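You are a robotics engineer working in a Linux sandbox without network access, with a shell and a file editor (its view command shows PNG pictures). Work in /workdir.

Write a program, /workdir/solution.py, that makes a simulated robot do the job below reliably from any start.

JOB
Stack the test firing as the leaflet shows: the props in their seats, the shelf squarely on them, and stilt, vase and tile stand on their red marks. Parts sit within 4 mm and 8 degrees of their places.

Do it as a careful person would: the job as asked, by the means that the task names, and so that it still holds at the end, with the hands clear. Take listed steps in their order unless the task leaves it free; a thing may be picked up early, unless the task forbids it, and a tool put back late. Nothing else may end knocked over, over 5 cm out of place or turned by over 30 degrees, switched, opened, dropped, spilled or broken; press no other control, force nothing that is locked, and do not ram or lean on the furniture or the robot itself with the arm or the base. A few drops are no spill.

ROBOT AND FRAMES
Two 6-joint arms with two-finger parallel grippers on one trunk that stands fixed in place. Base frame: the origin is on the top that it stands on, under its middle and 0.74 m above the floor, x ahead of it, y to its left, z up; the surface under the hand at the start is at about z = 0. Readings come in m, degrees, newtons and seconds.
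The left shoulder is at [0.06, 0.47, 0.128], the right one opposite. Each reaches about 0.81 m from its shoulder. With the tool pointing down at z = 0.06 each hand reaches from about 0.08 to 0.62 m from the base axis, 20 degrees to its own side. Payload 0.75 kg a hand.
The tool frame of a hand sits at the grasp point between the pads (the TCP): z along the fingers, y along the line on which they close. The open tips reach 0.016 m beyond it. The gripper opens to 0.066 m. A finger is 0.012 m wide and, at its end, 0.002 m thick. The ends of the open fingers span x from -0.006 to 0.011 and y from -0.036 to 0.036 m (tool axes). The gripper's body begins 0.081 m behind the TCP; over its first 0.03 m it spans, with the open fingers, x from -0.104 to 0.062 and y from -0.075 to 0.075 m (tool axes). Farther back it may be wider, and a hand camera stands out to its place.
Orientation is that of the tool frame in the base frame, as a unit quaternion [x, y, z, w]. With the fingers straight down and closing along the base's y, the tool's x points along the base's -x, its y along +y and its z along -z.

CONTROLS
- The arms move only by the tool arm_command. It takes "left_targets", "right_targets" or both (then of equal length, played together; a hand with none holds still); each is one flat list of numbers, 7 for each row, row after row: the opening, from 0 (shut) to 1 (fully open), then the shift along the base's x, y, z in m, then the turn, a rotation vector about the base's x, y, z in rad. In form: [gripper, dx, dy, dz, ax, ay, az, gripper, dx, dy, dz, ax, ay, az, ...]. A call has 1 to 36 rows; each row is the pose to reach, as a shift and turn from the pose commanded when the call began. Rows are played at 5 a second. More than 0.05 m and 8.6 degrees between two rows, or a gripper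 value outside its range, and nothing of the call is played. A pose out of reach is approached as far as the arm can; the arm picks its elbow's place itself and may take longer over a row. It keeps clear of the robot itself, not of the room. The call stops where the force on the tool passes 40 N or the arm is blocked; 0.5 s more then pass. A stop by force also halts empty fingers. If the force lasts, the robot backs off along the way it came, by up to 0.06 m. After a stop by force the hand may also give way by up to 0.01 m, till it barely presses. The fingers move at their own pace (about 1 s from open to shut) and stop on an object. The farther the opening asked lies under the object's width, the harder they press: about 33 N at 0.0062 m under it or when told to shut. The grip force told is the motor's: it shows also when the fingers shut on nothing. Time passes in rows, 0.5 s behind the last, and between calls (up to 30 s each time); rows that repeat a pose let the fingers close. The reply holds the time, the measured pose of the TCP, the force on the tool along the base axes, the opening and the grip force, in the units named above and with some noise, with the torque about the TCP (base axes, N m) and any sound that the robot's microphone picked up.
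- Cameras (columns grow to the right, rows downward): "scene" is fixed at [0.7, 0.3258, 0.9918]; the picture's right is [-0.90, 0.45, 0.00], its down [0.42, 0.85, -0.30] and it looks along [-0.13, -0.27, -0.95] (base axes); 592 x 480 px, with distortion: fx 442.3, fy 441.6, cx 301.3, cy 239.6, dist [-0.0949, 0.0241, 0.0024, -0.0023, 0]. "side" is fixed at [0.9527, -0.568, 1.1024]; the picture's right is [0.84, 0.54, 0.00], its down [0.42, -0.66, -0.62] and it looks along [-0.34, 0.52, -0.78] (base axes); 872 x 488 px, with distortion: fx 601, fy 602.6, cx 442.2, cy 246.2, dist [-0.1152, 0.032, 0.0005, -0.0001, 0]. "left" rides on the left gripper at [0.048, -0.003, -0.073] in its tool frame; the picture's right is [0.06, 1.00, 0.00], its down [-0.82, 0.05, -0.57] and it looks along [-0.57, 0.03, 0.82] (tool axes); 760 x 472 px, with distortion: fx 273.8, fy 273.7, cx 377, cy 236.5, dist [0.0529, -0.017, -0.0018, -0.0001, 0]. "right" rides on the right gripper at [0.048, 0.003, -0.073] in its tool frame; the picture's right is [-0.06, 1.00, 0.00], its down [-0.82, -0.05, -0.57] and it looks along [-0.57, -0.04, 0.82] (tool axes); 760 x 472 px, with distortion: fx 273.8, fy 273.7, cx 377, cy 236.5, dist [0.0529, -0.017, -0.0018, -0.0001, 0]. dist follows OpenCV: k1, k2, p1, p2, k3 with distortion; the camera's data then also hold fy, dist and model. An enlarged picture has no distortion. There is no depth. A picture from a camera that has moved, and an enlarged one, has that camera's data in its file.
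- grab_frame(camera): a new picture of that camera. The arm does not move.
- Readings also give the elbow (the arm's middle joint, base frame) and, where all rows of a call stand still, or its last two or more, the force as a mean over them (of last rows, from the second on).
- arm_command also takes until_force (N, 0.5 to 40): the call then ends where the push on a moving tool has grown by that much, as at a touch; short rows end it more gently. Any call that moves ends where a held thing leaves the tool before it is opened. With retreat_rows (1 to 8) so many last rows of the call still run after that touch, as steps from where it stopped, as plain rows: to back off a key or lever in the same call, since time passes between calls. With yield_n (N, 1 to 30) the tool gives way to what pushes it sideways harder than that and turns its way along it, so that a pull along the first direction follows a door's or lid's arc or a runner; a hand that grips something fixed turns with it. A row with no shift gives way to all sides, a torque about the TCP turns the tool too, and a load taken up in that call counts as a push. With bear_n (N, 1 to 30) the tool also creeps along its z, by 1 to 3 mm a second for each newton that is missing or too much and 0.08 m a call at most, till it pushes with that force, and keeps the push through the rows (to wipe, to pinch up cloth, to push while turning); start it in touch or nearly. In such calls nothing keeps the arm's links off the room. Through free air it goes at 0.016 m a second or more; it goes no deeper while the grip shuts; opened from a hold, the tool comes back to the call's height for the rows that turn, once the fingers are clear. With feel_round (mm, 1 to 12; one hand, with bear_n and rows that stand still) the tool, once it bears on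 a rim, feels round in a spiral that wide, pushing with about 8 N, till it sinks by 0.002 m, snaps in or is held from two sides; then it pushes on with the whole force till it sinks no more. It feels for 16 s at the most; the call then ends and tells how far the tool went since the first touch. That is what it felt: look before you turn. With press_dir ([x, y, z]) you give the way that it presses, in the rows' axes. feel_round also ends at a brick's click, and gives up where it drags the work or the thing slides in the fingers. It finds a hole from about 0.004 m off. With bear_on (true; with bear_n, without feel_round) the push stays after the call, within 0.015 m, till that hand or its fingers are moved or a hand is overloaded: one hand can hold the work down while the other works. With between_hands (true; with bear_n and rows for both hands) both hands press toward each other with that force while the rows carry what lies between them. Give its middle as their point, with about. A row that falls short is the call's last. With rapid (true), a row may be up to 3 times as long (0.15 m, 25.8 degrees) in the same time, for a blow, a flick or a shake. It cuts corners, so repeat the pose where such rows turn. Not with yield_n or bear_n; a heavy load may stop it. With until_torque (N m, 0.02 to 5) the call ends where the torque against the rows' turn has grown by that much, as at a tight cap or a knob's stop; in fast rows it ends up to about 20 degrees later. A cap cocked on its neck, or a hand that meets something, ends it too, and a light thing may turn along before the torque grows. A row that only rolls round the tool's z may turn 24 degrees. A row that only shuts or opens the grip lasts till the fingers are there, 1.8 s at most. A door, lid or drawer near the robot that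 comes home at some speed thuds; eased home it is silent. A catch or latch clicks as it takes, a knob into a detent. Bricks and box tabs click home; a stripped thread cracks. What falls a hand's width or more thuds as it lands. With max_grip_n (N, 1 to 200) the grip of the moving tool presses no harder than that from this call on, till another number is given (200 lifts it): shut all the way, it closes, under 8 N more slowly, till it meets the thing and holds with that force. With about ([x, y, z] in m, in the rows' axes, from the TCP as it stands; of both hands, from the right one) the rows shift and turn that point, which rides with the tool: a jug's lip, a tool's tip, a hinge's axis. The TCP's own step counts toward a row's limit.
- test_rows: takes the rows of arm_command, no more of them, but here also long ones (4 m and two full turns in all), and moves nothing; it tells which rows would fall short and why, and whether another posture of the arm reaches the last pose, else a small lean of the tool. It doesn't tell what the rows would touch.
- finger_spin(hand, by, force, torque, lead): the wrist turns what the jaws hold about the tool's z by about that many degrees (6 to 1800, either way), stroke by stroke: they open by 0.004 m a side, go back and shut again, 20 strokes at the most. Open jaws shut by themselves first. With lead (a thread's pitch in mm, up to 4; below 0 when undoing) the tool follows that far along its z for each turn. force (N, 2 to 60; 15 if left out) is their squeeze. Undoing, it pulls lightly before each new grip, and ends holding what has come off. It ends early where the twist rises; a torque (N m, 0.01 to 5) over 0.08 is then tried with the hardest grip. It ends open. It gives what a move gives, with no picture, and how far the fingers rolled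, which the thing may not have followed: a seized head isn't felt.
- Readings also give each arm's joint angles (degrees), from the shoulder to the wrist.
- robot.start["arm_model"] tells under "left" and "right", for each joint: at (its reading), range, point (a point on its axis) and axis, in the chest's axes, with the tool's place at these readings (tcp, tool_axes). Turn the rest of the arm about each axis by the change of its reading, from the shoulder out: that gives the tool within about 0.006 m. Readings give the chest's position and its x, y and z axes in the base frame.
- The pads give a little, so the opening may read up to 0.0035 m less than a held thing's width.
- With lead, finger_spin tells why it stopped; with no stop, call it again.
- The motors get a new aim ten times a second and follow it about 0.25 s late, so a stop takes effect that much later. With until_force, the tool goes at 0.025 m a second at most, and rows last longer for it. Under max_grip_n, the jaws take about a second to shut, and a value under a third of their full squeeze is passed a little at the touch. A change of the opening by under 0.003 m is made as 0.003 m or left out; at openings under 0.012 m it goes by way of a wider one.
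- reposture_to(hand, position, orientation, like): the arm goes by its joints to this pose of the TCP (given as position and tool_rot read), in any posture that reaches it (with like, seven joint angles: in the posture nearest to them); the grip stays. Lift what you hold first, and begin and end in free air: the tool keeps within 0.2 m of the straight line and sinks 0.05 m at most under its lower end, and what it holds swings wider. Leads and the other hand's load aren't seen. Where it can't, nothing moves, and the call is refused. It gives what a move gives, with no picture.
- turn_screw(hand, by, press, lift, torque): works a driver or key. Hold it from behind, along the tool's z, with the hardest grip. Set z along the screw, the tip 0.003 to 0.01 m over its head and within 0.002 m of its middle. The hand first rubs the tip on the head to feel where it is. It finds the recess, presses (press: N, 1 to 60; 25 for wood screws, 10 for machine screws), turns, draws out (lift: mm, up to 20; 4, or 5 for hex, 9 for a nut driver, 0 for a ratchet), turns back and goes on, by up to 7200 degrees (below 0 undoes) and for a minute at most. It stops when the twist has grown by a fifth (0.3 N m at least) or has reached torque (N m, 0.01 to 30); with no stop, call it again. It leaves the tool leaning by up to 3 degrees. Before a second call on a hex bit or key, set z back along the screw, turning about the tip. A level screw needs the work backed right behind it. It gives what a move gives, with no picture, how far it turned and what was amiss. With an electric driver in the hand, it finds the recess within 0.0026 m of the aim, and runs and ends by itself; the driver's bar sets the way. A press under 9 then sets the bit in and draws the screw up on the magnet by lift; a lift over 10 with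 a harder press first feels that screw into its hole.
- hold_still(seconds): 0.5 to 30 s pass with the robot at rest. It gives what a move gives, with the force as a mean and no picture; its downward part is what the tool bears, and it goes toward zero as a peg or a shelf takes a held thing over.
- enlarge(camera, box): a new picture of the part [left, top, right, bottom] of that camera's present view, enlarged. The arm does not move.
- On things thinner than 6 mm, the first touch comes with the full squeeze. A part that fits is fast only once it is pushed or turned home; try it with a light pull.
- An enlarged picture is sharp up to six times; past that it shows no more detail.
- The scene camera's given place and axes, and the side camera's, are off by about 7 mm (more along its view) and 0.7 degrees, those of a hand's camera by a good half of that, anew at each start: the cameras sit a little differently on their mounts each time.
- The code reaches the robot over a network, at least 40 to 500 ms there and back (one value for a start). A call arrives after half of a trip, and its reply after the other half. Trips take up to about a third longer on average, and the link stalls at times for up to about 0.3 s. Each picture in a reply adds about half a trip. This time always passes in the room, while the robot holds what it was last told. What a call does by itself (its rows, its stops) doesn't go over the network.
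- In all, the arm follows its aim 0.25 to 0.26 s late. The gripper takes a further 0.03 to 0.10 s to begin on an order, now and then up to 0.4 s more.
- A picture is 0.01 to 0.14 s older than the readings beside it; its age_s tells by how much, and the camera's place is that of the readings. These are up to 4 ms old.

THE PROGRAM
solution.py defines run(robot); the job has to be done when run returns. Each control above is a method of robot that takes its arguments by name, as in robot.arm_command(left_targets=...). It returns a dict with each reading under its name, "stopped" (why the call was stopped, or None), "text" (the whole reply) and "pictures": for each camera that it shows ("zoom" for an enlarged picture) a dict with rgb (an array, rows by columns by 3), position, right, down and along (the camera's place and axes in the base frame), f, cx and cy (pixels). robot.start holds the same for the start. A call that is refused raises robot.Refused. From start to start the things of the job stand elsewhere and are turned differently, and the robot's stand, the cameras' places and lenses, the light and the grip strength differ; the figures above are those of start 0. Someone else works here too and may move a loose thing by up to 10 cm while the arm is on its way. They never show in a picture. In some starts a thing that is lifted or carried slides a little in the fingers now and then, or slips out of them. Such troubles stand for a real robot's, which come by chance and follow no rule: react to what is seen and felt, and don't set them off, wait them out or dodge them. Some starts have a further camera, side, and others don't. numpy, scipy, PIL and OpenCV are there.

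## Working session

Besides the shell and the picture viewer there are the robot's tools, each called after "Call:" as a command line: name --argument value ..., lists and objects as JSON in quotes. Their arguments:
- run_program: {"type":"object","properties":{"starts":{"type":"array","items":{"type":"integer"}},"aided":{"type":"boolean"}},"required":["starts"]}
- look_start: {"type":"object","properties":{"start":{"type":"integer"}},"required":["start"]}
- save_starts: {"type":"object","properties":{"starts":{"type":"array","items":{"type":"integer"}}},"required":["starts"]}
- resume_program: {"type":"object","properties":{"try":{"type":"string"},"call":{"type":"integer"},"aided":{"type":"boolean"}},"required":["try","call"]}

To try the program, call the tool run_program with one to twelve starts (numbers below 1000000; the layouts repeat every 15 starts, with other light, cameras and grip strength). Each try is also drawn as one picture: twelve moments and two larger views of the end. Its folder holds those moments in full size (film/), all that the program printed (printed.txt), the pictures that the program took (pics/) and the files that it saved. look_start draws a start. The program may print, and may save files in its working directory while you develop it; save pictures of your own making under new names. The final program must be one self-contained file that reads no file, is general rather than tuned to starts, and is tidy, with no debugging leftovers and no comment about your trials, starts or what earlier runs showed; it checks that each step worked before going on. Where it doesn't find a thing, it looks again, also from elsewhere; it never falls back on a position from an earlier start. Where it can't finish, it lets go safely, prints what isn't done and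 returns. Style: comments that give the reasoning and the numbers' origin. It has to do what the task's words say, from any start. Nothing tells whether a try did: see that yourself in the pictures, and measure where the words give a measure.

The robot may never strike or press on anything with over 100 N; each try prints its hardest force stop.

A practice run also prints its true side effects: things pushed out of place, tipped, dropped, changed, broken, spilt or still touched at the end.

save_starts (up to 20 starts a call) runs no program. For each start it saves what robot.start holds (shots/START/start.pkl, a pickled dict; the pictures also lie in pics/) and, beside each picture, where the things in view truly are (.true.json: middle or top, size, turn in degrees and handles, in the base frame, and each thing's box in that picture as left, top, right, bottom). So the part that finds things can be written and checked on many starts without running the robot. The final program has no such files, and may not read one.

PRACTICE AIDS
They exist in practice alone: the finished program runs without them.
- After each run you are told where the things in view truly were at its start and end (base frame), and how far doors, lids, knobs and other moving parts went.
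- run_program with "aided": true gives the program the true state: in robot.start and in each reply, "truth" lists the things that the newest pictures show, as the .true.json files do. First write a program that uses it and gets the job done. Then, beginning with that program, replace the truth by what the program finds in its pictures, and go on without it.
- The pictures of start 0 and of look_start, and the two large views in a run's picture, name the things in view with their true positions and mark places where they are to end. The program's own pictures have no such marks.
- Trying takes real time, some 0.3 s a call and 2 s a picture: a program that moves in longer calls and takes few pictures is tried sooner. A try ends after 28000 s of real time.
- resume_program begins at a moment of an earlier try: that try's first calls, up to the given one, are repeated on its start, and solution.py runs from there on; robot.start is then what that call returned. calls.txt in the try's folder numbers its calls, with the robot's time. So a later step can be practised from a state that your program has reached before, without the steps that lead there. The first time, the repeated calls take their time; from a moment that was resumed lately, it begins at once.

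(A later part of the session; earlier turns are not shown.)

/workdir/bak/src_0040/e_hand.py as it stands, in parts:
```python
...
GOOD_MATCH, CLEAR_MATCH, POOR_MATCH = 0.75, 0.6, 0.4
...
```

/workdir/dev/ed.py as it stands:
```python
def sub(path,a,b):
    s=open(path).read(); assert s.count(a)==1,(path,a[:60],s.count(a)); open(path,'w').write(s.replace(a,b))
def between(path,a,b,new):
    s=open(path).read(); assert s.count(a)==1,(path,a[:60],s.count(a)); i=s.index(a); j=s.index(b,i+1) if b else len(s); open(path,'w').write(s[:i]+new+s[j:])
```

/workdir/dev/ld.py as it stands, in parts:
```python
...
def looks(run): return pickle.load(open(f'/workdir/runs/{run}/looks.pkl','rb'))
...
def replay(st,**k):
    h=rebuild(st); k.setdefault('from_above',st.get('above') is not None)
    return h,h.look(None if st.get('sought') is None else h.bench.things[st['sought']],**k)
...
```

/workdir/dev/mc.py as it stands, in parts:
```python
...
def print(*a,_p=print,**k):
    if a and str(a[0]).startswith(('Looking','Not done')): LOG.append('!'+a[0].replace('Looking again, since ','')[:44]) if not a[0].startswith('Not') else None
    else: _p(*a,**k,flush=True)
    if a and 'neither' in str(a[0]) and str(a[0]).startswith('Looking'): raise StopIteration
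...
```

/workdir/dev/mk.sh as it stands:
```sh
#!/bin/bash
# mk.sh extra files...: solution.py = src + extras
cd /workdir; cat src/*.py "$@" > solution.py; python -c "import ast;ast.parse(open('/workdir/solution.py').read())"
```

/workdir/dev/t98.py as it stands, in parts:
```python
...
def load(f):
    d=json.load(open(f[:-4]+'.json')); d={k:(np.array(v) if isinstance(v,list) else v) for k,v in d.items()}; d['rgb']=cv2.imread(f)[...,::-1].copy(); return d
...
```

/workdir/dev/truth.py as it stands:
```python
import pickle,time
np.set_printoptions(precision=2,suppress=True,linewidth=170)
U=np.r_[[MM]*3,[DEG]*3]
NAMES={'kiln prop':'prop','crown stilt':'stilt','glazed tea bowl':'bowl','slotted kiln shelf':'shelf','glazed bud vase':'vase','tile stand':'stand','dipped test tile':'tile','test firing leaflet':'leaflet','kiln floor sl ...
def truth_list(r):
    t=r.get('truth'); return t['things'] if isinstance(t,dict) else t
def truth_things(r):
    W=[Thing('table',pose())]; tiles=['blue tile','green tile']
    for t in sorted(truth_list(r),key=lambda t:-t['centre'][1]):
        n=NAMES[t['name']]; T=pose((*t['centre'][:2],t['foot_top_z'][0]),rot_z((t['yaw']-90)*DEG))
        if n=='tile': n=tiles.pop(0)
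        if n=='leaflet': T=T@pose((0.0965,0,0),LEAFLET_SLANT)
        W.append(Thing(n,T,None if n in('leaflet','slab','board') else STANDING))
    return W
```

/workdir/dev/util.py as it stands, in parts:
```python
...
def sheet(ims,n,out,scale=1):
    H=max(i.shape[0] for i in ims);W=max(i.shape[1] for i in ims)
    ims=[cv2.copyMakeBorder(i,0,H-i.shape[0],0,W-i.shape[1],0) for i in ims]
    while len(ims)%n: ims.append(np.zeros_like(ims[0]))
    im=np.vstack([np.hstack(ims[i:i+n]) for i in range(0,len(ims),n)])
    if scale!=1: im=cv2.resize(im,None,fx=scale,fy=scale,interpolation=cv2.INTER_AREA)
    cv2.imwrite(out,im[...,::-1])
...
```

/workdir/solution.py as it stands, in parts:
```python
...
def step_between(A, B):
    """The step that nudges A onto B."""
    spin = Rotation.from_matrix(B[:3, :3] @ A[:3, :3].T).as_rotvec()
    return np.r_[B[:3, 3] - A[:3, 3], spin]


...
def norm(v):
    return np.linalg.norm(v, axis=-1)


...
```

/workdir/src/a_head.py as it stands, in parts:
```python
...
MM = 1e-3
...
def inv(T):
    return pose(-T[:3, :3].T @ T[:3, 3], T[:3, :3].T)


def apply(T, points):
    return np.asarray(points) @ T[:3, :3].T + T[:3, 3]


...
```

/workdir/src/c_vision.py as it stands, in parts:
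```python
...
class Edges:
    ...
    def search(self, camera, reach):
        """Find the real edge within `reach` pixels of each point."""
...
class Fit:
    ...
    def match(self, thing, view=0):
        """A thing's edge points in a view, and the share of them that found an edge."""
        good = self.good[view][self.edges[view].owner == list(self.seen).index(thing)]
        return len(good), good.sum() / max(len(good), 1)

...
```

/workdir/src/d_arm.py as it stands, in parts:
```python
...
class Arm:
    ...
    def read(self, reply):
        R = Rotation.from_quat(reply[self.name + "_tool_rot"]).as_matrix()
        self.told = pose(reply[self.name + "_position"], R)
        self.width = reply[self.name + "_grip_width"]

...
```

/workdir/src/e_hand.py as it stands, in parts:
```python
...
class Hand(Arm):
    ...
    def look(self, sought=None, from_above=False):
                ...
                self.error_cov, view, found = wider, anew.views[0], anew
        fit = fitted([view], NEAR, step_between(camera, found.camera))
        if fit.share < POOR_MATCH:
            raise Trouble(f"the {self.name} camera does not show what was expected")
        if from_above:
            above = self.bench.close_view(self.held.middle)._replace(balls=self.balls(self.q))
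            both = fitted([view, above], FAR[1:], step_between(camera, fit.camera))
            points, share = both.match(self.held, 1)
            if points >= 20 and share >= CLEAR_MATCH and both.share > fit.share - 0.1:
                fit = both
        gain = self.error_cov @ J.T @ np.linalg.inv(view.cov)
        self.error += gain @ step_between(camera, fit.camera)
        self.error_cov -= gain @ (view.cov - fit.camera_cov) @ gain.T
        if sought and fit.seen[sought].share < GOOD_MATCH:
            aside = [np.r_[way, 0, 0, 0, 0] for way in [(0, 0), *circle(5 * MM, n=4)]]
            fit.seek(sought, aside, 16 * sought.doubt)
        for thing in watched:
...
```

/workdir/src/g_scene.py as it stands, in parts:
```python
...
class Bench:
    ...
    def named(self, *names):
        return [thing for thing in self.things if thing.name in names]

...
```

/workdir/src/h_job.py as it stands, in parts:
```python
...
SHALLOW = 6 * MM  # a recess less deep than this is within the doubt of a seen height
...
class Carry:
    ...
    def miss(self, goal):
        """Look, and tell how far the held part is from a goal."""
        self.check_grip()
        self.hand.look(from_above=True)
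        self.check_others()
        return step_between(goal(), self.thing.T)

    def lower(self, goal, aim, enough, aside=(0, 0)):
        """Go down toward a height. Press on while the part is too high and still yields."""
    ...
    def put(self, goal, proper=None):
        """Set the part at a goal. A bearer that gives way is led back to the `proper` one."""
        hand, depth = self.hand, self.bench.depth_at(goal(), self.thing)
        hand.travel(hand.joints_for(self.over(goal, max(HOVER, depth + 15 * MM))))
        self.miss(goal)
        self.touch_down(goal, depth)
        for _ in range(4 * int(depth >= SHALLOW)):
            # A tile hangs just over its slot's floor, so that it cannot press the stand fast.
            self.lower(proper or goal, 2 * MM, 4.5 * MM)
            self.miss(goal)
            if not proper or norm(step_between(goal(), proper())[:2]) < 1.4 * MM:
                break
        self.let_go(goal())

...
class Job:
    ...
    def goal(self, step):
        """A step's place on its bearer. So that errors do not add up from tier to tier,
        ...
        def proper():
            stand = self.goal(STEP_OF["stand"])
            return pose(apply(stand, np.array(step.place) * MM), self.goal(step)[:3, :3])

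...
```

```bash
cd /workdir; export OMP_NUM_THREADS=1; cat > dev/t99.py <<'E'
exec(open('/workdir/dev/ld.py').read())
import re
for d in sorted(glob.glob('/workdir/runs/052_*')+glob.glob('/workdir/runs/046_*')):
    run=os.path.basename(d); L=looks(run); T=open(d+'/trace.txt').read()
    for p in re.split(r'(?=CARRY )',T)[1:]:
        if 'tile' not in p[:18] or ' PUT' not in p: continue
        ks=[int(k) for k in re.findall(r'look#(\d+)',p.split(' PUT')[1].split('SURVEY')[0])]
        out=[]
        for k in ks:
            th={n:T_ for n,T_,_,_ in L[k]['things']}; out.append('%.1f,%.1f'%tuple(apply(inv(th['slab']),th['stand'][:3,3])[:2]/MM-(40,0)))
        m=re.search(r'SURVEY.*stand\[([^]]*)\]',p); e=np.array(m[1].split(),float)-(40,0) if m else (9,9)
        print(run[9:],p[6:11],re.search(r'tile (\w)',p)[1],re.search(r'tilt (\S+) w (\d+)',p).groups(),' '.join(out[:1]+out[-3:]),'=> %.1f,%.1f'%tuple(e),len(ks))
E
python dev/t99.py
```

```text
100 green r ('40', '7') 0.8,-0.1 0.6,0.0 -0.4,-0.7 -0.2,-0.5 => 0.0,-0.8 5
100 blue  r ('-30', '7') -0.0,-0.8 -0.2,-0.5 -0.3,-0.5 -0.5,-0.5 => -0.5,-0.8 5
101 green l ('30', '7') 1.0,0.1 0.8,-0.2 0.5,-0.6 0.5,-0.6 => 0.6,-0.3 5
101 blue  r ('60', '7') 0.6,-0.3 0.1,-0.2 -0.1,-0.8 -0.1,-0.8 => -0.1,-0.9 5
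102 green l ('30', '7') 0.7,-0.2 0.6,-0.1 0.6,-0.2 0.8,0.0 => 0.8,0.0 5
102 blue  r ('60', '7') 0.8,0.0 0.9,1.3 0.7,1.2 0.8,0.8 => 0.9,0.6 9
103 green r ('70', '7') 0.4,-2.0 -1.0,-2.0 -0.6,-1.5 -0.5,-0.9 => -0.2,-0.8 7
103 blue  r ('60', '7') -0.2,-0.8 -0.4,-0.9 -0.5,-1.0 0.3,0.3 => 0.4,0.6 5
104 green r ('70', '7') 0.4,0.1 0.8,3.8 0.6,3.9 0.8,4.0 => 1.1,3.8 8
104 green l ('-20', '26') 0.9,3.4 0.7,3.5 0.4,2.4 0.1,1.8 => 0.0,0.6 6
104 blue  r ('60', '7') -0.0,0.6 -0.3,0.6 -0.1,0.3 0.3,0.4 => 0.3,-0.3 6
105 green l ('30', '7') -0.2,-0.8 -0.3,-1.2 -0.6,-1.3 0.1,-0.2 => 0.1,0.5 5
105 blue  r ('60', '7') 0.1,0.5 0.0,0.5 -0.0,0.7 0.0,0.9 => 0.0,0.8 6
106 green r ('70', '7') -0.8,0.8 0.3,2.0 0.8,2.1 0.5,2.3 => 0.5,1.2 12
106 blue  r ('60', '7') 0.5,1.2 2.2,1.3 1.9,1.5 1.7,0.6 => 1.5,0.4 7
107 green l ('30', '7') -0.3,0.2 0.8,-2.4 0.5,-2.1 0.3,-1.6 => 0.4,-1.5 8
107 blue  r ('60', '7') 0.4,-1.5 0.4,-1.6 0.6,-1.1 -0.2,-1.2 => -0.3,-1.3 5
108 green l ('30', '7') 0.6,0.5 0.6,0.6 0.7,0.5 0.3,0.4 => 0.3,0.3 5
108 blue  r ('60', '7') 0.3,0.3 0.6,1.9 0.9,1.9 0.6,2.5 => 0.6,2.5 8
109 green l ('30', '7') 0.2,-0.5 0.0,-2.6 -0.2,-2.6 -0.0,-2.7 => 0.5,-2.9 10
109 blue  r ('50', '7') 0.5,-2.9 0.6,-1.1 1.6,0.8 -0.2,0.8 => 0.7,0.8 6
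110 green l ('30', '7') 1.0,1.2 0.8,0.7 0.6,0.7 0.3,0.9 => 0.5,1.2 5
110 blue  r ('60', '7') 0.5,1.2 0.1,0.9 -0.1,0.1 -0.4,-0.2 => -0.3,-0.6 5
99 green l ('30', '7') 0.2,0.1 0.2,-0.1 -0.6,-0.0 -0.6,-0.0 => -0.6,0.2 6
99 blue  r ('60', '7') -0.6,0.2 -1.1,1.3 -0.8,1.2 -0.7,1.3 => -0.7,1.1 8
123 green l ('30', '7') 0.7,0.7 1.1,0.6 1.2,-0.1 1.0,-0.1 => 0.5,-0.1 5
123 blue  r ('60', '7') 0.5,-0.1 0.9,-0.2 1.5,-0.1 0.9,0.2 => 1.0,0.5 6
124 green l ('30', '7') 0.5,0.7 0.6,0.2 0.6,-0.5 0.9,-0.5 => 0.7,-0.5 5
124 blue  r ('60', '7') 0.7,-0.5 0.6,-0.3 0.4,-0.4 1.3,-0.5 => 1.0,-0.9 5
125 green l ('30', '7') -0.9,-0.2 -1.1,-0.2 -0.9,-0.1 -0.7,0.2 => -0.6,0.2 5
125 blue  r ('60', '7') -0.6,0.2 -0.7,0.6 -0.7,0.4 -0.7,0.8 => -0.7,0.1 5
126 green l ('30', '7') -0.1,1.2 0.9,0.6 1.0,0.4 0.5,0.6 => -0.8,0.9 5
126 blue  r ('50', '7') -0.8,0.9 0.2,0.6 0.8,1.5 0.4,1.1 => -0.3,1.5 7
127 green r ('70', '7') -0.5,0.3 -0.7,0.4 -0.1,3.0 0.1,1.1 => 0.1,0.5 5
127 blue  r ('60', '7') 0.1,0.5 -0.0,0.4 -0.2,0.5 -0.2,0.5 => 2.0,1.0 5
128 green r ('70', '7') 0.3,0.2 0.3,0.4 0.2,0.1 -0.1,-0.2 => -0.1,-0.4 5
128 blue  r ('60', '7') -0.1,-0.4 -0.1,0.1 -0.0,-0.1 0.8,0.2 => 0.7,0.1 5
129 green l ('30', '7') 1.0,0.2 0.9,0.2 0.6,-1.5 0.0,-0.6 => 0.0,-0.6 5
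129 blue  r ('60', '7') -0.0,-0.6 -0.1,-0.4 0.7,-0.2 0.8,-0.2 => 0.8,-0.3 5
130 green r ('40', '7') -0.3,-0.2 0.7,1.2 1.2,1.4 1.2,1.3 => 1.1,0.8 8
130 blue  r ('-30', '7') 1.1,0.8 2.8,0.6 2.8,0.6 2.7,0.3 => -0.1,0.3 10
131 green l ('30', '7') 0.3,0.9 -0.0,0.4 0.9,0.5 1.2,0.5 => 1.1,0.5 5
131 blue  r ('60', '7') 1.1,0.5 0.3,1.1 0.2,1.0 0.8,1.1 => 0.8,0.6 8
132 green l ('30', '7') 0.9,-0.2 1.2,-0.2 1.1,-0.4 1.3,0.0 => 1.0,0.2 5
132 blue  r ('60', '7') 1.0,0.2 1.0,0.2 => 1.0,0.2 1
132 blue  r ('60', '7') 1.0,0.2 1.8,1.8 1.5,1.9 1.6,1.6 => 0.8,1.1 8
133 green r ('70', '7') 0.4,-0.9 0.3,-1.1 0.3,-1.3 0.7,-0.6 => 0.8,0.7 5
133 blue  r ('60', '7') 0.8,0.7 0.8,1.9 0.7,2.6 1.1,1.9 => 1.2,1.6 12
84 green l ('30', '7') 0.4,0.2 0.2,-0.2 0.1,-0.1 -0.0,0.1 => 0.0,0.6 6
84 blue  r ('60', '7') 0.0,0.6 -0.0,0.5 -0.0,0.6 0.6,0.9 => 0.5,1.0 6
```

```bash
cd /workdir; python - <<'E'
import re
for run,name in (('046_start108','blue'),('046_start109','green'),('046_start107','green'),('052_start133','blue'),('046_start104','green')):
    T=open(f'runs/{run}/trace.txt').read()
    p=[p for p in re.split(r'(?=CARRY )',T) if p.startswith('CARRY '+name)][0]
    print(run); L=p.split(' PUT')[1].split('SURVEY')[0].split('\n')
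    i=max(k for k,l in enumerate(L) if 'fingers' in l)
    print('\n'.join(re.sub(r' +',' ',l)[:150] for l in L[i-12:i+1]))
E
```

```text
046_start108
 look#98 t721 r sh 0.89 1V corr [ 0.02 -0.14 -0.07 0.03 0.01 0.02] cpu 0.8 | blue tile 45 0.84 
 slide [-0.1 -0.9 -4.9] miss [ 0.3 1.1 3.5 0.4 -0.2 0.1] Fz 1.4
 press -2.0 Fz 2.7
 look#99 t725 r sh 0.91 1V corr [ 0.2 -0.04 -0.14 0.05 0.04 -0.04] cpu 0.7 | blue tile 40 0.90 
 slide [-0.2 -0.5 -1.3] miss [-0.2 0.4 0.6 0.3 -0. 0.2] Fz -0.7
 look#100 t728 r sh 0.93 1V corr [-0.02 0.04 0.18 0. 0. -0. ] cpu 0.7 | blue tile 41 0.90 
 slide [ 0.1 -0.3 -0.7] miss [ 0.5 0.8 3.4 0.1 -0. -0.1] Fz -1.2
 press 0.6 Fz 2.3
 press -3.0 Fz 2.2
 look#101 t733 r sh 0.91 1V corr [-0.02 -0.05 -0.2 -0.04 -0.01 0.01] cpu 0.7 | blue tile 40 0.88 
 slide [-0.4 -0.9 -0.8] miss [ 0.2 1.9 1.6 0.5 -0.2 -0.1] Fz 0.5
 look#102 t736 r sh 0.92 1V corr [-0.36 0.04 0.21 0.01 0.02 0.07] cpu 0.7 | blue tile 43 0.91 
 fingers 25 -> 24.8 moved [ 0.1 -0.6 -1. -0.54 0.27 -0.12] F [-8.1 -6.3 -0.6]
046_start109
 slide [-0.9 -0.3 -8.9] miss [-0.8 -0.4 -1.2 0.1 0.5 -0.2] Fz 3.1
 look#89 t656 l sh 0.91 1V corr [-0.03 -0.24 0.01 -0.03 -0.02 -0.02] cpu 1.0 | green tile 52 0.94 
 slide [ 0.6 0.6 -9.9] miss [-0.8 -0.3 -0.7 0. 0.2 -0.1] Fz 0.7
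 look#90 t659 l sh 0.85 1V corr [ 0.06 0.06 -0.17 -0.02 0.03 -0.02] cpu 1.5 | green tile 38 0.84 DG [ 2.5 -0. -1.6 0. 4.4 -0.1] 
 slide [ 0.2 2.1 -6.7] miss [ 0.7 0.1 -0.1 0. 0. -0.1] Fz 1.8
 look#91 t663 l sh 0.88 1V corr [ 0.06 0.27 0.46 -0.04 0. 0.01] cpu 0.8 | green tile 28 0.96 DG [-0. 0.1 1. 0.1 6.2 0.1] 
 slide [-0.9 5.4 -0. ] miss [-0. -0.1 -0.8 -0.1 -0.1 0.2] Fz 2.0
 look#92 t666 l sh 0.90 1V corr [ 0.09 -0.15 0.31 -0.07 -0.03 -0.05] cpu 1.0 | green tile 31 0.94 
 slide [-0. -1. 0.6] miss [-0.2 -0.2 1. -0.3 -0.1 0. ] Fz -1.7
 look#93 t669 l sh 0.91 1V corr [-0.15 -0.06 0.06 0.01 0.02 -0.06] cpu 1.0 | green tile 33 0.82 
 slide [ 0.4 -0. -1. ] miss [-0. -0.5 1.1 -0.2 -0.1 -0.3] Fz -2.8
 look#94 t672 l sh 0.90 1V corr [ 0.14 -0. 0.02 -0.03 -0. 0.03] cpu 1.2 | green tile 33 0.73 
 fingers 25 -> 24.7 moved [ 1.8 0. -0.1 0.02 -0.2 0.48] F [-2. 2.7 -0.1]
046_start107
 press -0.3 Fz 9.3
 press -0.2 Fz 9.0
 look#86 t687 l sh 0.92 1V corr [ 0.17 0.46 -0.11 -0.02 0.02 0.06] cpu 0.7 | green tile 55 0.98 
 slide [-0.2 -1.1 16.8] miss [ 0.9 1. -0.1 -0.1 -0.4 -0. ] Fz -2.9
 slide [-0.6 -1.1 -7.9] miss [ 0.4 0.2 0.4 -0. -0.1 0.1] Fz 1.1
 look#87 t692 l sh 0.91 1V corr [-0.29 -0.04 0.12 -0.01 0.02 -0.03] cpu 1.2 | green tile 54 1.00 
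 slide [ -0.4 0.2 -11.6] miss [-0.2 -0.1 -0.2 -0.1 0.2 -0. ] Fz 2.6
 look#88 t696 l sh 0.91 1V corr [ 0.08 0.07 -0.28 0. -0.01 -0.03] cpu 0.9 | green tile 40 0.97 
 slide [-0.4 1.4 -6.5] miss [-0.2 -0.4 -1.5 -0. 0. 0. ] Fz 1.3
 look#89 t700 l sh 0.91 1V corr [ 0.21 -0.08 0.08 -0.06 0. 0.04] cpu 0.9 | green tile 33 0.94 
 slide [0. 0.4 1.5] miss [-0.4 0.2 -1.3 0.1 0.2 0.1] Fz -2.5
 look#90 t703 l sh 0.89 1V corr [ 0.13 -0.11 0.14 -0.05 -0.02 0.01] cpu 0.9 | green tile 33 0.91 
 fingers 25 -> 24.9 moved [-0.1 0.1 1.1 -0.1 -0.06 0.1 ] F [ 3.5 -2. -2.5]
052_start133
 slide [ -0.9 0. -11.3] miss [ 0. -0.4 -2. -0.3 -0.1 -0.1] Fz 0.3
 look#95 t707 r sh 0.91 1V corr [ 0.27 -0.06 0.12 0.08 -0.01 -0.02] cpu 2.2 | blue tile 47 1.00 
 slide [-1.1 -0.7 -5. ] miss [ 0.2 0.2 -1.3 -0.2 0.2 0.1] Fz -0.4
 look#96 t712 r sh 0.93 2V 23 0.83 corr [-0.06 -0.08 0.17 0.02 -0.08 0. ] cpu 1.0 | blue tile 35 0.94 
 slide [-0.4 -0.7 1.2] miss [-0.2 -0.3 -2. -0.4 0.2 0.4] Fz 0.4
 look#97 t715 r sh 0.96 2V 24 0.62 corr [-0.1 0.16 -0.09 0.01 -0.02 0.04] cpu 0.9 | blue tile 34 0.97 
 slide [0.1 0.2 2. ] miss [-0.3 1. 3.9 0.1 -0.1 0.3] Fz -0.8
 press 0.2 Fz 0.4
 press 0.5 Fz 1.2
 look#98 t721 r sh 0.92 2V 26 0.73 corr [-0.05 -0.07 -0.04 0.02 0.04 0.01] cpu 1.0 | blue tile 42 1.00 
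 slide [-0.3 -1.5 -4.5] miss [ 0.7 0.4 0.8 0.1 -0.1 0.1] Fz -0.8
 look#99 t724 r sh 0.97 2V 25 0.80 corr [-0. -0.23 -0. -0.05 -0.01 0.02] cpu 0.9 | blue tile 38 0.97 
 fingers 25 -> 24.9 moved [ 0.2 -0.3 0.2 -0.19 0.25 -0.14] F [ 2.3 1.5 -1.4]
046_start104
 press -1.8 Fz 3.1
 look#88 t788 r sh 0.90 1V corr [ 0.05 -1.92 0.43 -0.24 -0.09 0.06] cpu 3.3 | green tile 46 0.93 
 slide [-0.5 0.8 -6.8] miss [ 1.5 -0.4 2.4 0.1 -0.2 -0.2] Fz 2.7
 look#89 t794 r sh 0.80 2V 20 0.90 corr [ 0.26 0.57 -0.45 -0.02 0.16 -0.18] cpu 1.7 | green tile 39 0.90 
 slide [-1.3 -0.4 -2. ] miss [ 0.4 -0.3 -0.9 0.1 -0.1 -0.3] Fz 1.0
 look#90 t799 r sh 0.80 2V 20 0.95 corr [ 0.31 0.08 -0.11 -0.01 0.01 -0.01] cpu 0.7 | green tile 34 0.91 
 slide [-0.7 0.2 1.1] miss [ 0.5 -0.7 -2.2 -0. 0.3 0.1] Fz -2.0
 look#91 t802 r sh 0.80 2V 20 0.95 corr [-0.21 0.24 0.21 0.04 -0.02 -0.01] cpu 0.8 | green tile 34 0.97 
 slide [-0.4 0.6 2. ] miss [ 1.6 -0.1 3.4 0.1 -0.1 -0.3] Fz -1.8
 press 0.4 Fz 0.6
 press -0.2 Fz 0.9
 look#92 t808 r sh 0.82 2V 23 0.83 corr [-0.22 0.08 0.14 -0.66 -0.17 -0.21] cpu 4.2 | green tile 41 0.93 
 fingers 25 -> 24.9 moved [-0.3 0.2 -3. -0. -0.13 -0.09] F [4.4 4.1 0.1]
```

```bash
cd /workdir; for r in 054_start150 055_start169 055_start167 055_start160 054_start155 053_start142; do echo "$r: $(tail -32 runs/$r/calls.txt | awk '{printf "%s ", substr($4,1,1)}')"; done
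cat > dev/t100.py <<'E'
exec(open('/workdir/dev/t98.py').read().split("for run in")[0])
for run in sys.argv[1:]:
    F=sorted(glob.glob(f'/workdir/runs/{run}/pics/*.png')); F=[f for f in F if not os.path.basename(f).startswith('000')]
    Z=[f for f in F if 'zoom' in f or 'right' in f][-9:]
    ims=[cv2.resize(load(f)['rgb'],(400,324)) if 'zoom' in f else load(f)['rgb'][60:384,180:580] for f in Z]
    for im,f in zip(ims,Z): pass
    sheet([np.ascontiguousarray(i) for i in ims],3,'/workdir/v/a.png'); print([os.path.basename(f) for f in Z])
E
python dev/t100.py 055_start167
```

```text
054_start150: a g a a g e a g e a a g e a g e a g e a g e a g e a a g a a g e 
055_start169: a g a a g e a g e a a g e a g e a g e a g e a g e a a g a a g e 
055_start167: e a a a g a g a g a a g a a g e a g e a g e a g e a a g a a g e 
055_start160: a a g a g a g a a a g a a g e a g e a a g e a g e a a g a a g e 
054_start155: a g a a g e a g e a a a a g e a a g e a g e a g e a a g a a g e 
053_start142: a a a g a g a g a a g a a g e a g e a a g e a g e a a g a a g e 
['458_zoom.png', '460_right.png', '461_zoom.png', '463_right.png', '464_zoom.png', '467_right.png', '468_zoom.png', '471_right.png', '475_zoom.png']
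```

View /workdir/v/a.png

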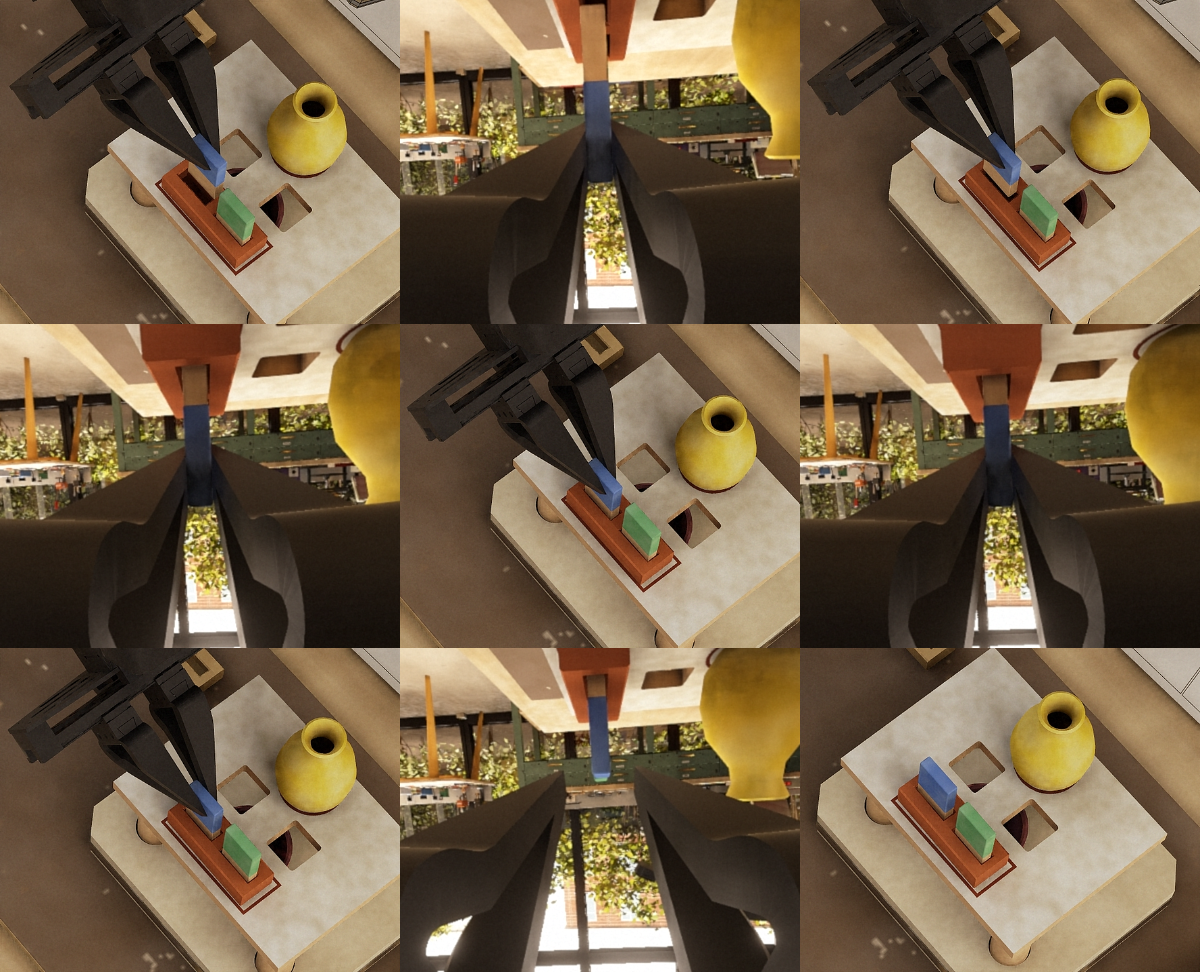

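```bash
cd /workdir; export OMP_NUM_THREADS=1; cat > dev/t101.py <<'E'
src=open('/workdir/dev/ld.py').read(); exec(src)
import re
code=open('/workdir/src/e_hand.py').read()
old="if points >= 20 and share >= CLEAR_MATCH and both.share > fit.share - 0.1:"
assert old in code
exec(code.replace(old,"INFO[:]=[points,share,both.share,fit.share,*both.match(self.bench.named('stand')[0],1)]\n            if FORCE[0] or points >= 20 and share >= CLEAR_MATCH and both.share > fit.share - 0.1:"))
INFO=[];FORCE=[0]; E=[]
for d in sorted(glob.glob('/workdir/runs/052_*')+glob.glob('/workdir/runs/046_*')):
    run=os.path.basename(d); L=looks(run); T=open(d+'/trace.txt').read()
    for p in re.split(r'(?=CARRY )',T)[1:]:
        if 'tile' not in p[:18] or ' PUT' not in p or 'TROUBLE' in p: continue
        ks=[int(k) for k in re.findall(r'look#(\d+)',p.split(' PUT')[1].split('SURVEY')[0])]
        m=re.search(r'SURVEY.*stand\[([^]]*)\]',p)
        if len(ks)<4 or not m: continue
        e=np.array(m[1].split(),float); out=[]
        for FORCE[0] in (0,1):
            h,f=replay(L[ks[-2]]); b=h.bench
            out.append(apply(inv(b.named('slab')[0].T),b.named('stand')[0].p)[:2]/MM-e)
        E.append(out); print(run[9:],p[6:11],*[o.round(1) for o in out],np.round(INFO,2),flush=True)
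E=np.array(E); print(np.sqrt((E**2).mean(0)))
E
time python dev/t101.py
```

```text
100 green [-0.2  0.3] [-0.2  0.3] [24.    1.    0.83  0.84 56.    1.  ]
100 blue  [-0.   0.3] [-0.   0.3] [22.    1.    0.86  0.87 84.    0.98]
101 green [-0.1 -0.3] [-0.1 -0.3] [ 27.     0.63   0.85   0.88 124.     0.88]
101 blue  [-0.   0.1] [-0.   0.1] [28.    0.79  0.89  0.87 92.    0.89]
102 green [-0.  0.] [-0.  0.] [ 26.     0.77   0.91   0.92 127.     0.95]
102 blue  [-0.   0.2] [-0.   0.2] [25.    1.    0.91  0.92 71.    0.75]
103 green [-0.3 -0.2] [-0.3 -0.2] [27.    0.89  0.79  0.84 65.    0.98]
103 blue  [-0.  -0.4] [-0.  -0.4] [30.    0.6   0.92  0.92 95.    0.89]
104 green [-0.4  0.2] [-0.4  0.2] [22.    0.82  0.83  0.86 79.    0.63]
104 green [0.1 1.2] [-0.2  0.4] [ 4.    1.    0.9   0.91 69.    0.96]
104 blue  [0.3 0.8] [-0.3  0.6] [18.    0.72  0.89  0.9  86.    0.9 ]
105 green [ 0.  -0.7] [ 0.  -0.7] [ 33.     0.94   0.88   0.88 129.     0.93]
105 blue  [0.  0.1] [0.  0.1] [30.    1.    0.92  0.93 89.    0.93]
106 green [-0.1  1.1] [-0.1  1.1] [26.    0.81  0.76  0.76 60.    0.53]
106 blue  [0.4 1.1] [0.4 1.1] [23.    0.91  0.85  0.93 85.    0.6 ]
107 green [-0.1 -0.1] [-0. -0.] [ 9.    0.89  0.89  0.89 77.    0.95]
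107 blue  [0.1 0.1] [0.1 0.1] [24.    0.79  0.93  0.93 98.    0.86]
108 green [0.  0.1] [0.  0.1] [ 29.     0.9    0.9    0.9  125.     0.99]
108 blue  [ 0.  -0.1] [ 0.1 -0.1] [13.    0.69  0.91  0.91 60.    0.98]
109 green [-0.4  0.3] [-0.1  1.2] [ 7.    0.57  0.86  0.89 74.    0.8 ]
109 blue  [-0.6  0.1] [0.  0.2] [ 21.     0.48   0.91   0.93 105.     0.78]
110 green [-0.  -0.4] [ 0.  -0.4] [ 22.     0.59   0.9    0.91 119.     0.9 ]
110 blue  [-0.1  0.4] [-0.1  0.4] [28.    0.89  0.87  0.88 90.    0.94]
99 green [-0.  -0.2] [-0.  -0.2] [ 30.     0.97   0.92   0.91 126.     0.94]
99 blue  [-0.   0.2] [-0.   0.2] [26.    0.65  0.91  0.91 87.    0.94]
123 green [ 0.5 -0.1] [0. 0.] [ 1.    0.    0.89  0.89 28.    1.  ]
123 blue  [-0.  -0.3] [ 0.5 -0.6] [ 19.     1.     0.82   0.9  110.     0.56]
124 green [0.1 0. ] [-0.   0.3] [ 4.    1.    0.87  0.87 52.    0.79]
124 blue  [0.3 0.4] [-0.1  0.3] [19.    0.95  0.82  0.91 98.    0.82]
125 green [-0.1 -0. ] [-0.1 -0. ] [ 20.     0.7    0.89   0.9  118.     0.97]
125 blue  [-0.1  0.7] [-0.1  0.7] [23.    0.96  0.87  0.91 95.    0.96]
126 green [ 1.4 -0.2] [ 0.7 -0.2] [0.   0.   0.91 0.9  8.   1.  ]
126 blue  [ 0.7 -0.3] [0.1 0.2] [ 20.     0.45   0.92   0.92 106.     0.63]
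127 green [-0.   0.6] [-0.2  2.5] [21.    0.86  0.72  0.86 82.    0.73]
127 blue  [-2.2 -0.5] [-2.2 -0.5] [16.    1.    0.72  0.82 81.    0.53]
128 green [-0.   0.2] [-0.   0.2] [22.    1.    0.84  0.91 64.    0.97]
128 blue  [0.3 0.1] [0.  0.1] [ 18.     0.5    0.88   0.85 103.     0.96]
129 green [ 0. -0.] [ 0. -0.] [ 32.     0.88   0.88   0.9  129.     0.95]
129 blue  [-0.   0.2] [-0.   0.2] [27.    1.    0.95  0.94 78.    0.97]
130 green [0.1 0.5] [ 0.4 -0. ] [ 0.    0.    0.82  0.82 10.    0.  ]
130 blue  [2.7 0. ] [2.9 0.3] [10.    0.9   0.79  0.81 76.    0.22]
131 green [ 0.1 -0.1] [ 0.1 -0.1] [27.    1.    0.93  0.93 96.    0.83]
131 blue  [0.  0.5] [0.  0.5] [27.    0.93  0.92  0.92 97.    0.7 ]
132 green [ 0.4 -0.1] [ 0.1 -0. ] [ 7.    0.86  0.88  0.87 83.    1.  ]
132 blue  [0.9 0.6] [0.8 0.8] [ 17.     0.65   0.89   0.92 105.     0.57]
133 green [-0.1 -1.3] [-0.1 -1.3] [24.    0.96  0.82  0.83 51.    0.94]
133 blue  [-0.1  0.3] [-0.1  0.3] [25.    1.    0.95  0.96 88.    0.93]
84 green [-0.1 -0.5] [-0.1 -0.5] [ 21.     1.     0.91   0.91 110.     0.95]
84 blue  [ 0.  -0.1] [ 0.  -0.1] [24.    0.75  0.93  0.94 88.    0.81]
[[0.6  0.47]
 [0.56 0.59]]
real	1m23.857s
user	1m23.579s
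sys	0m0.208s
```

```bash
cd /workdir; cp -r src bak/src_055; python - <<'E'
import sys; sys.path.insert(0,'dev')
from ed import *
sub('src/h_job.py','''        for _ in range(4 * int(depth >= SHALLOW)):
            # A tile hangs just over its slot's floor, so that it cannot press the stand fast.
            self.lower(proper or goal, 2 * MM, 4.5 * MM)
            self.miss(goal)
            if not proper or norm(step_between(goal(), proper())[:2]) < 1.4 * MM:
                break
''','''        proper, lead = proper or goal, np.zeros(2)
        for _ in range(8 * int(depth >= SHALLOW)):
            # A tile hangs just over its slot's floor, so that it cannot press the stand fast.
            self.lower(proper, 2 * MM, 4.5 * MM, lead)
            self.miss(goal)
            way_back = step_between(goal(), proper())[:2]
            if norm(way_back) < 1.2 * MM:
                break
            # The slot's play and the grip's give swallow a part of each move.
            lead = np.clip(lead + 0.4 * way_back, -2 * MM, 2 * MM)
''')
E
dev/mk.sh; awk 'length>100' solution.py; diff bak/final_candidate_2.py solution.py; cp solution.py bak/final_candidate_3.py
```

```text
2020c2020,2021
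<         for _ in range(4 * int(depth >= SHALLOW)):
---
>         proper, lead = proper or goal, np.zeros(2)
>         for _ in range(8 * int(depth >= SHALLOW)):
2022c2023
<             self.lower(proper or goal, 2 * MM, 4.5 * MM)
---
>             self.lower(proper, 2 * MM, 4.5 * MM, lead)
2024c2025,2026
<             if not proper or norm(step_between(goal(), proper())[:2]) < 1.4 * MM:
---
>             way_back = step_between(goal(), proper())[:2]
>             if norm(way_back) < 1.2 * MM:
2025a2028,2029
>             # The slot's play and the grip's give swallow a part of each move.
>             lead = np.clip(lead + 0.4 * way_back, -2 * MM, 2 * MM)
```

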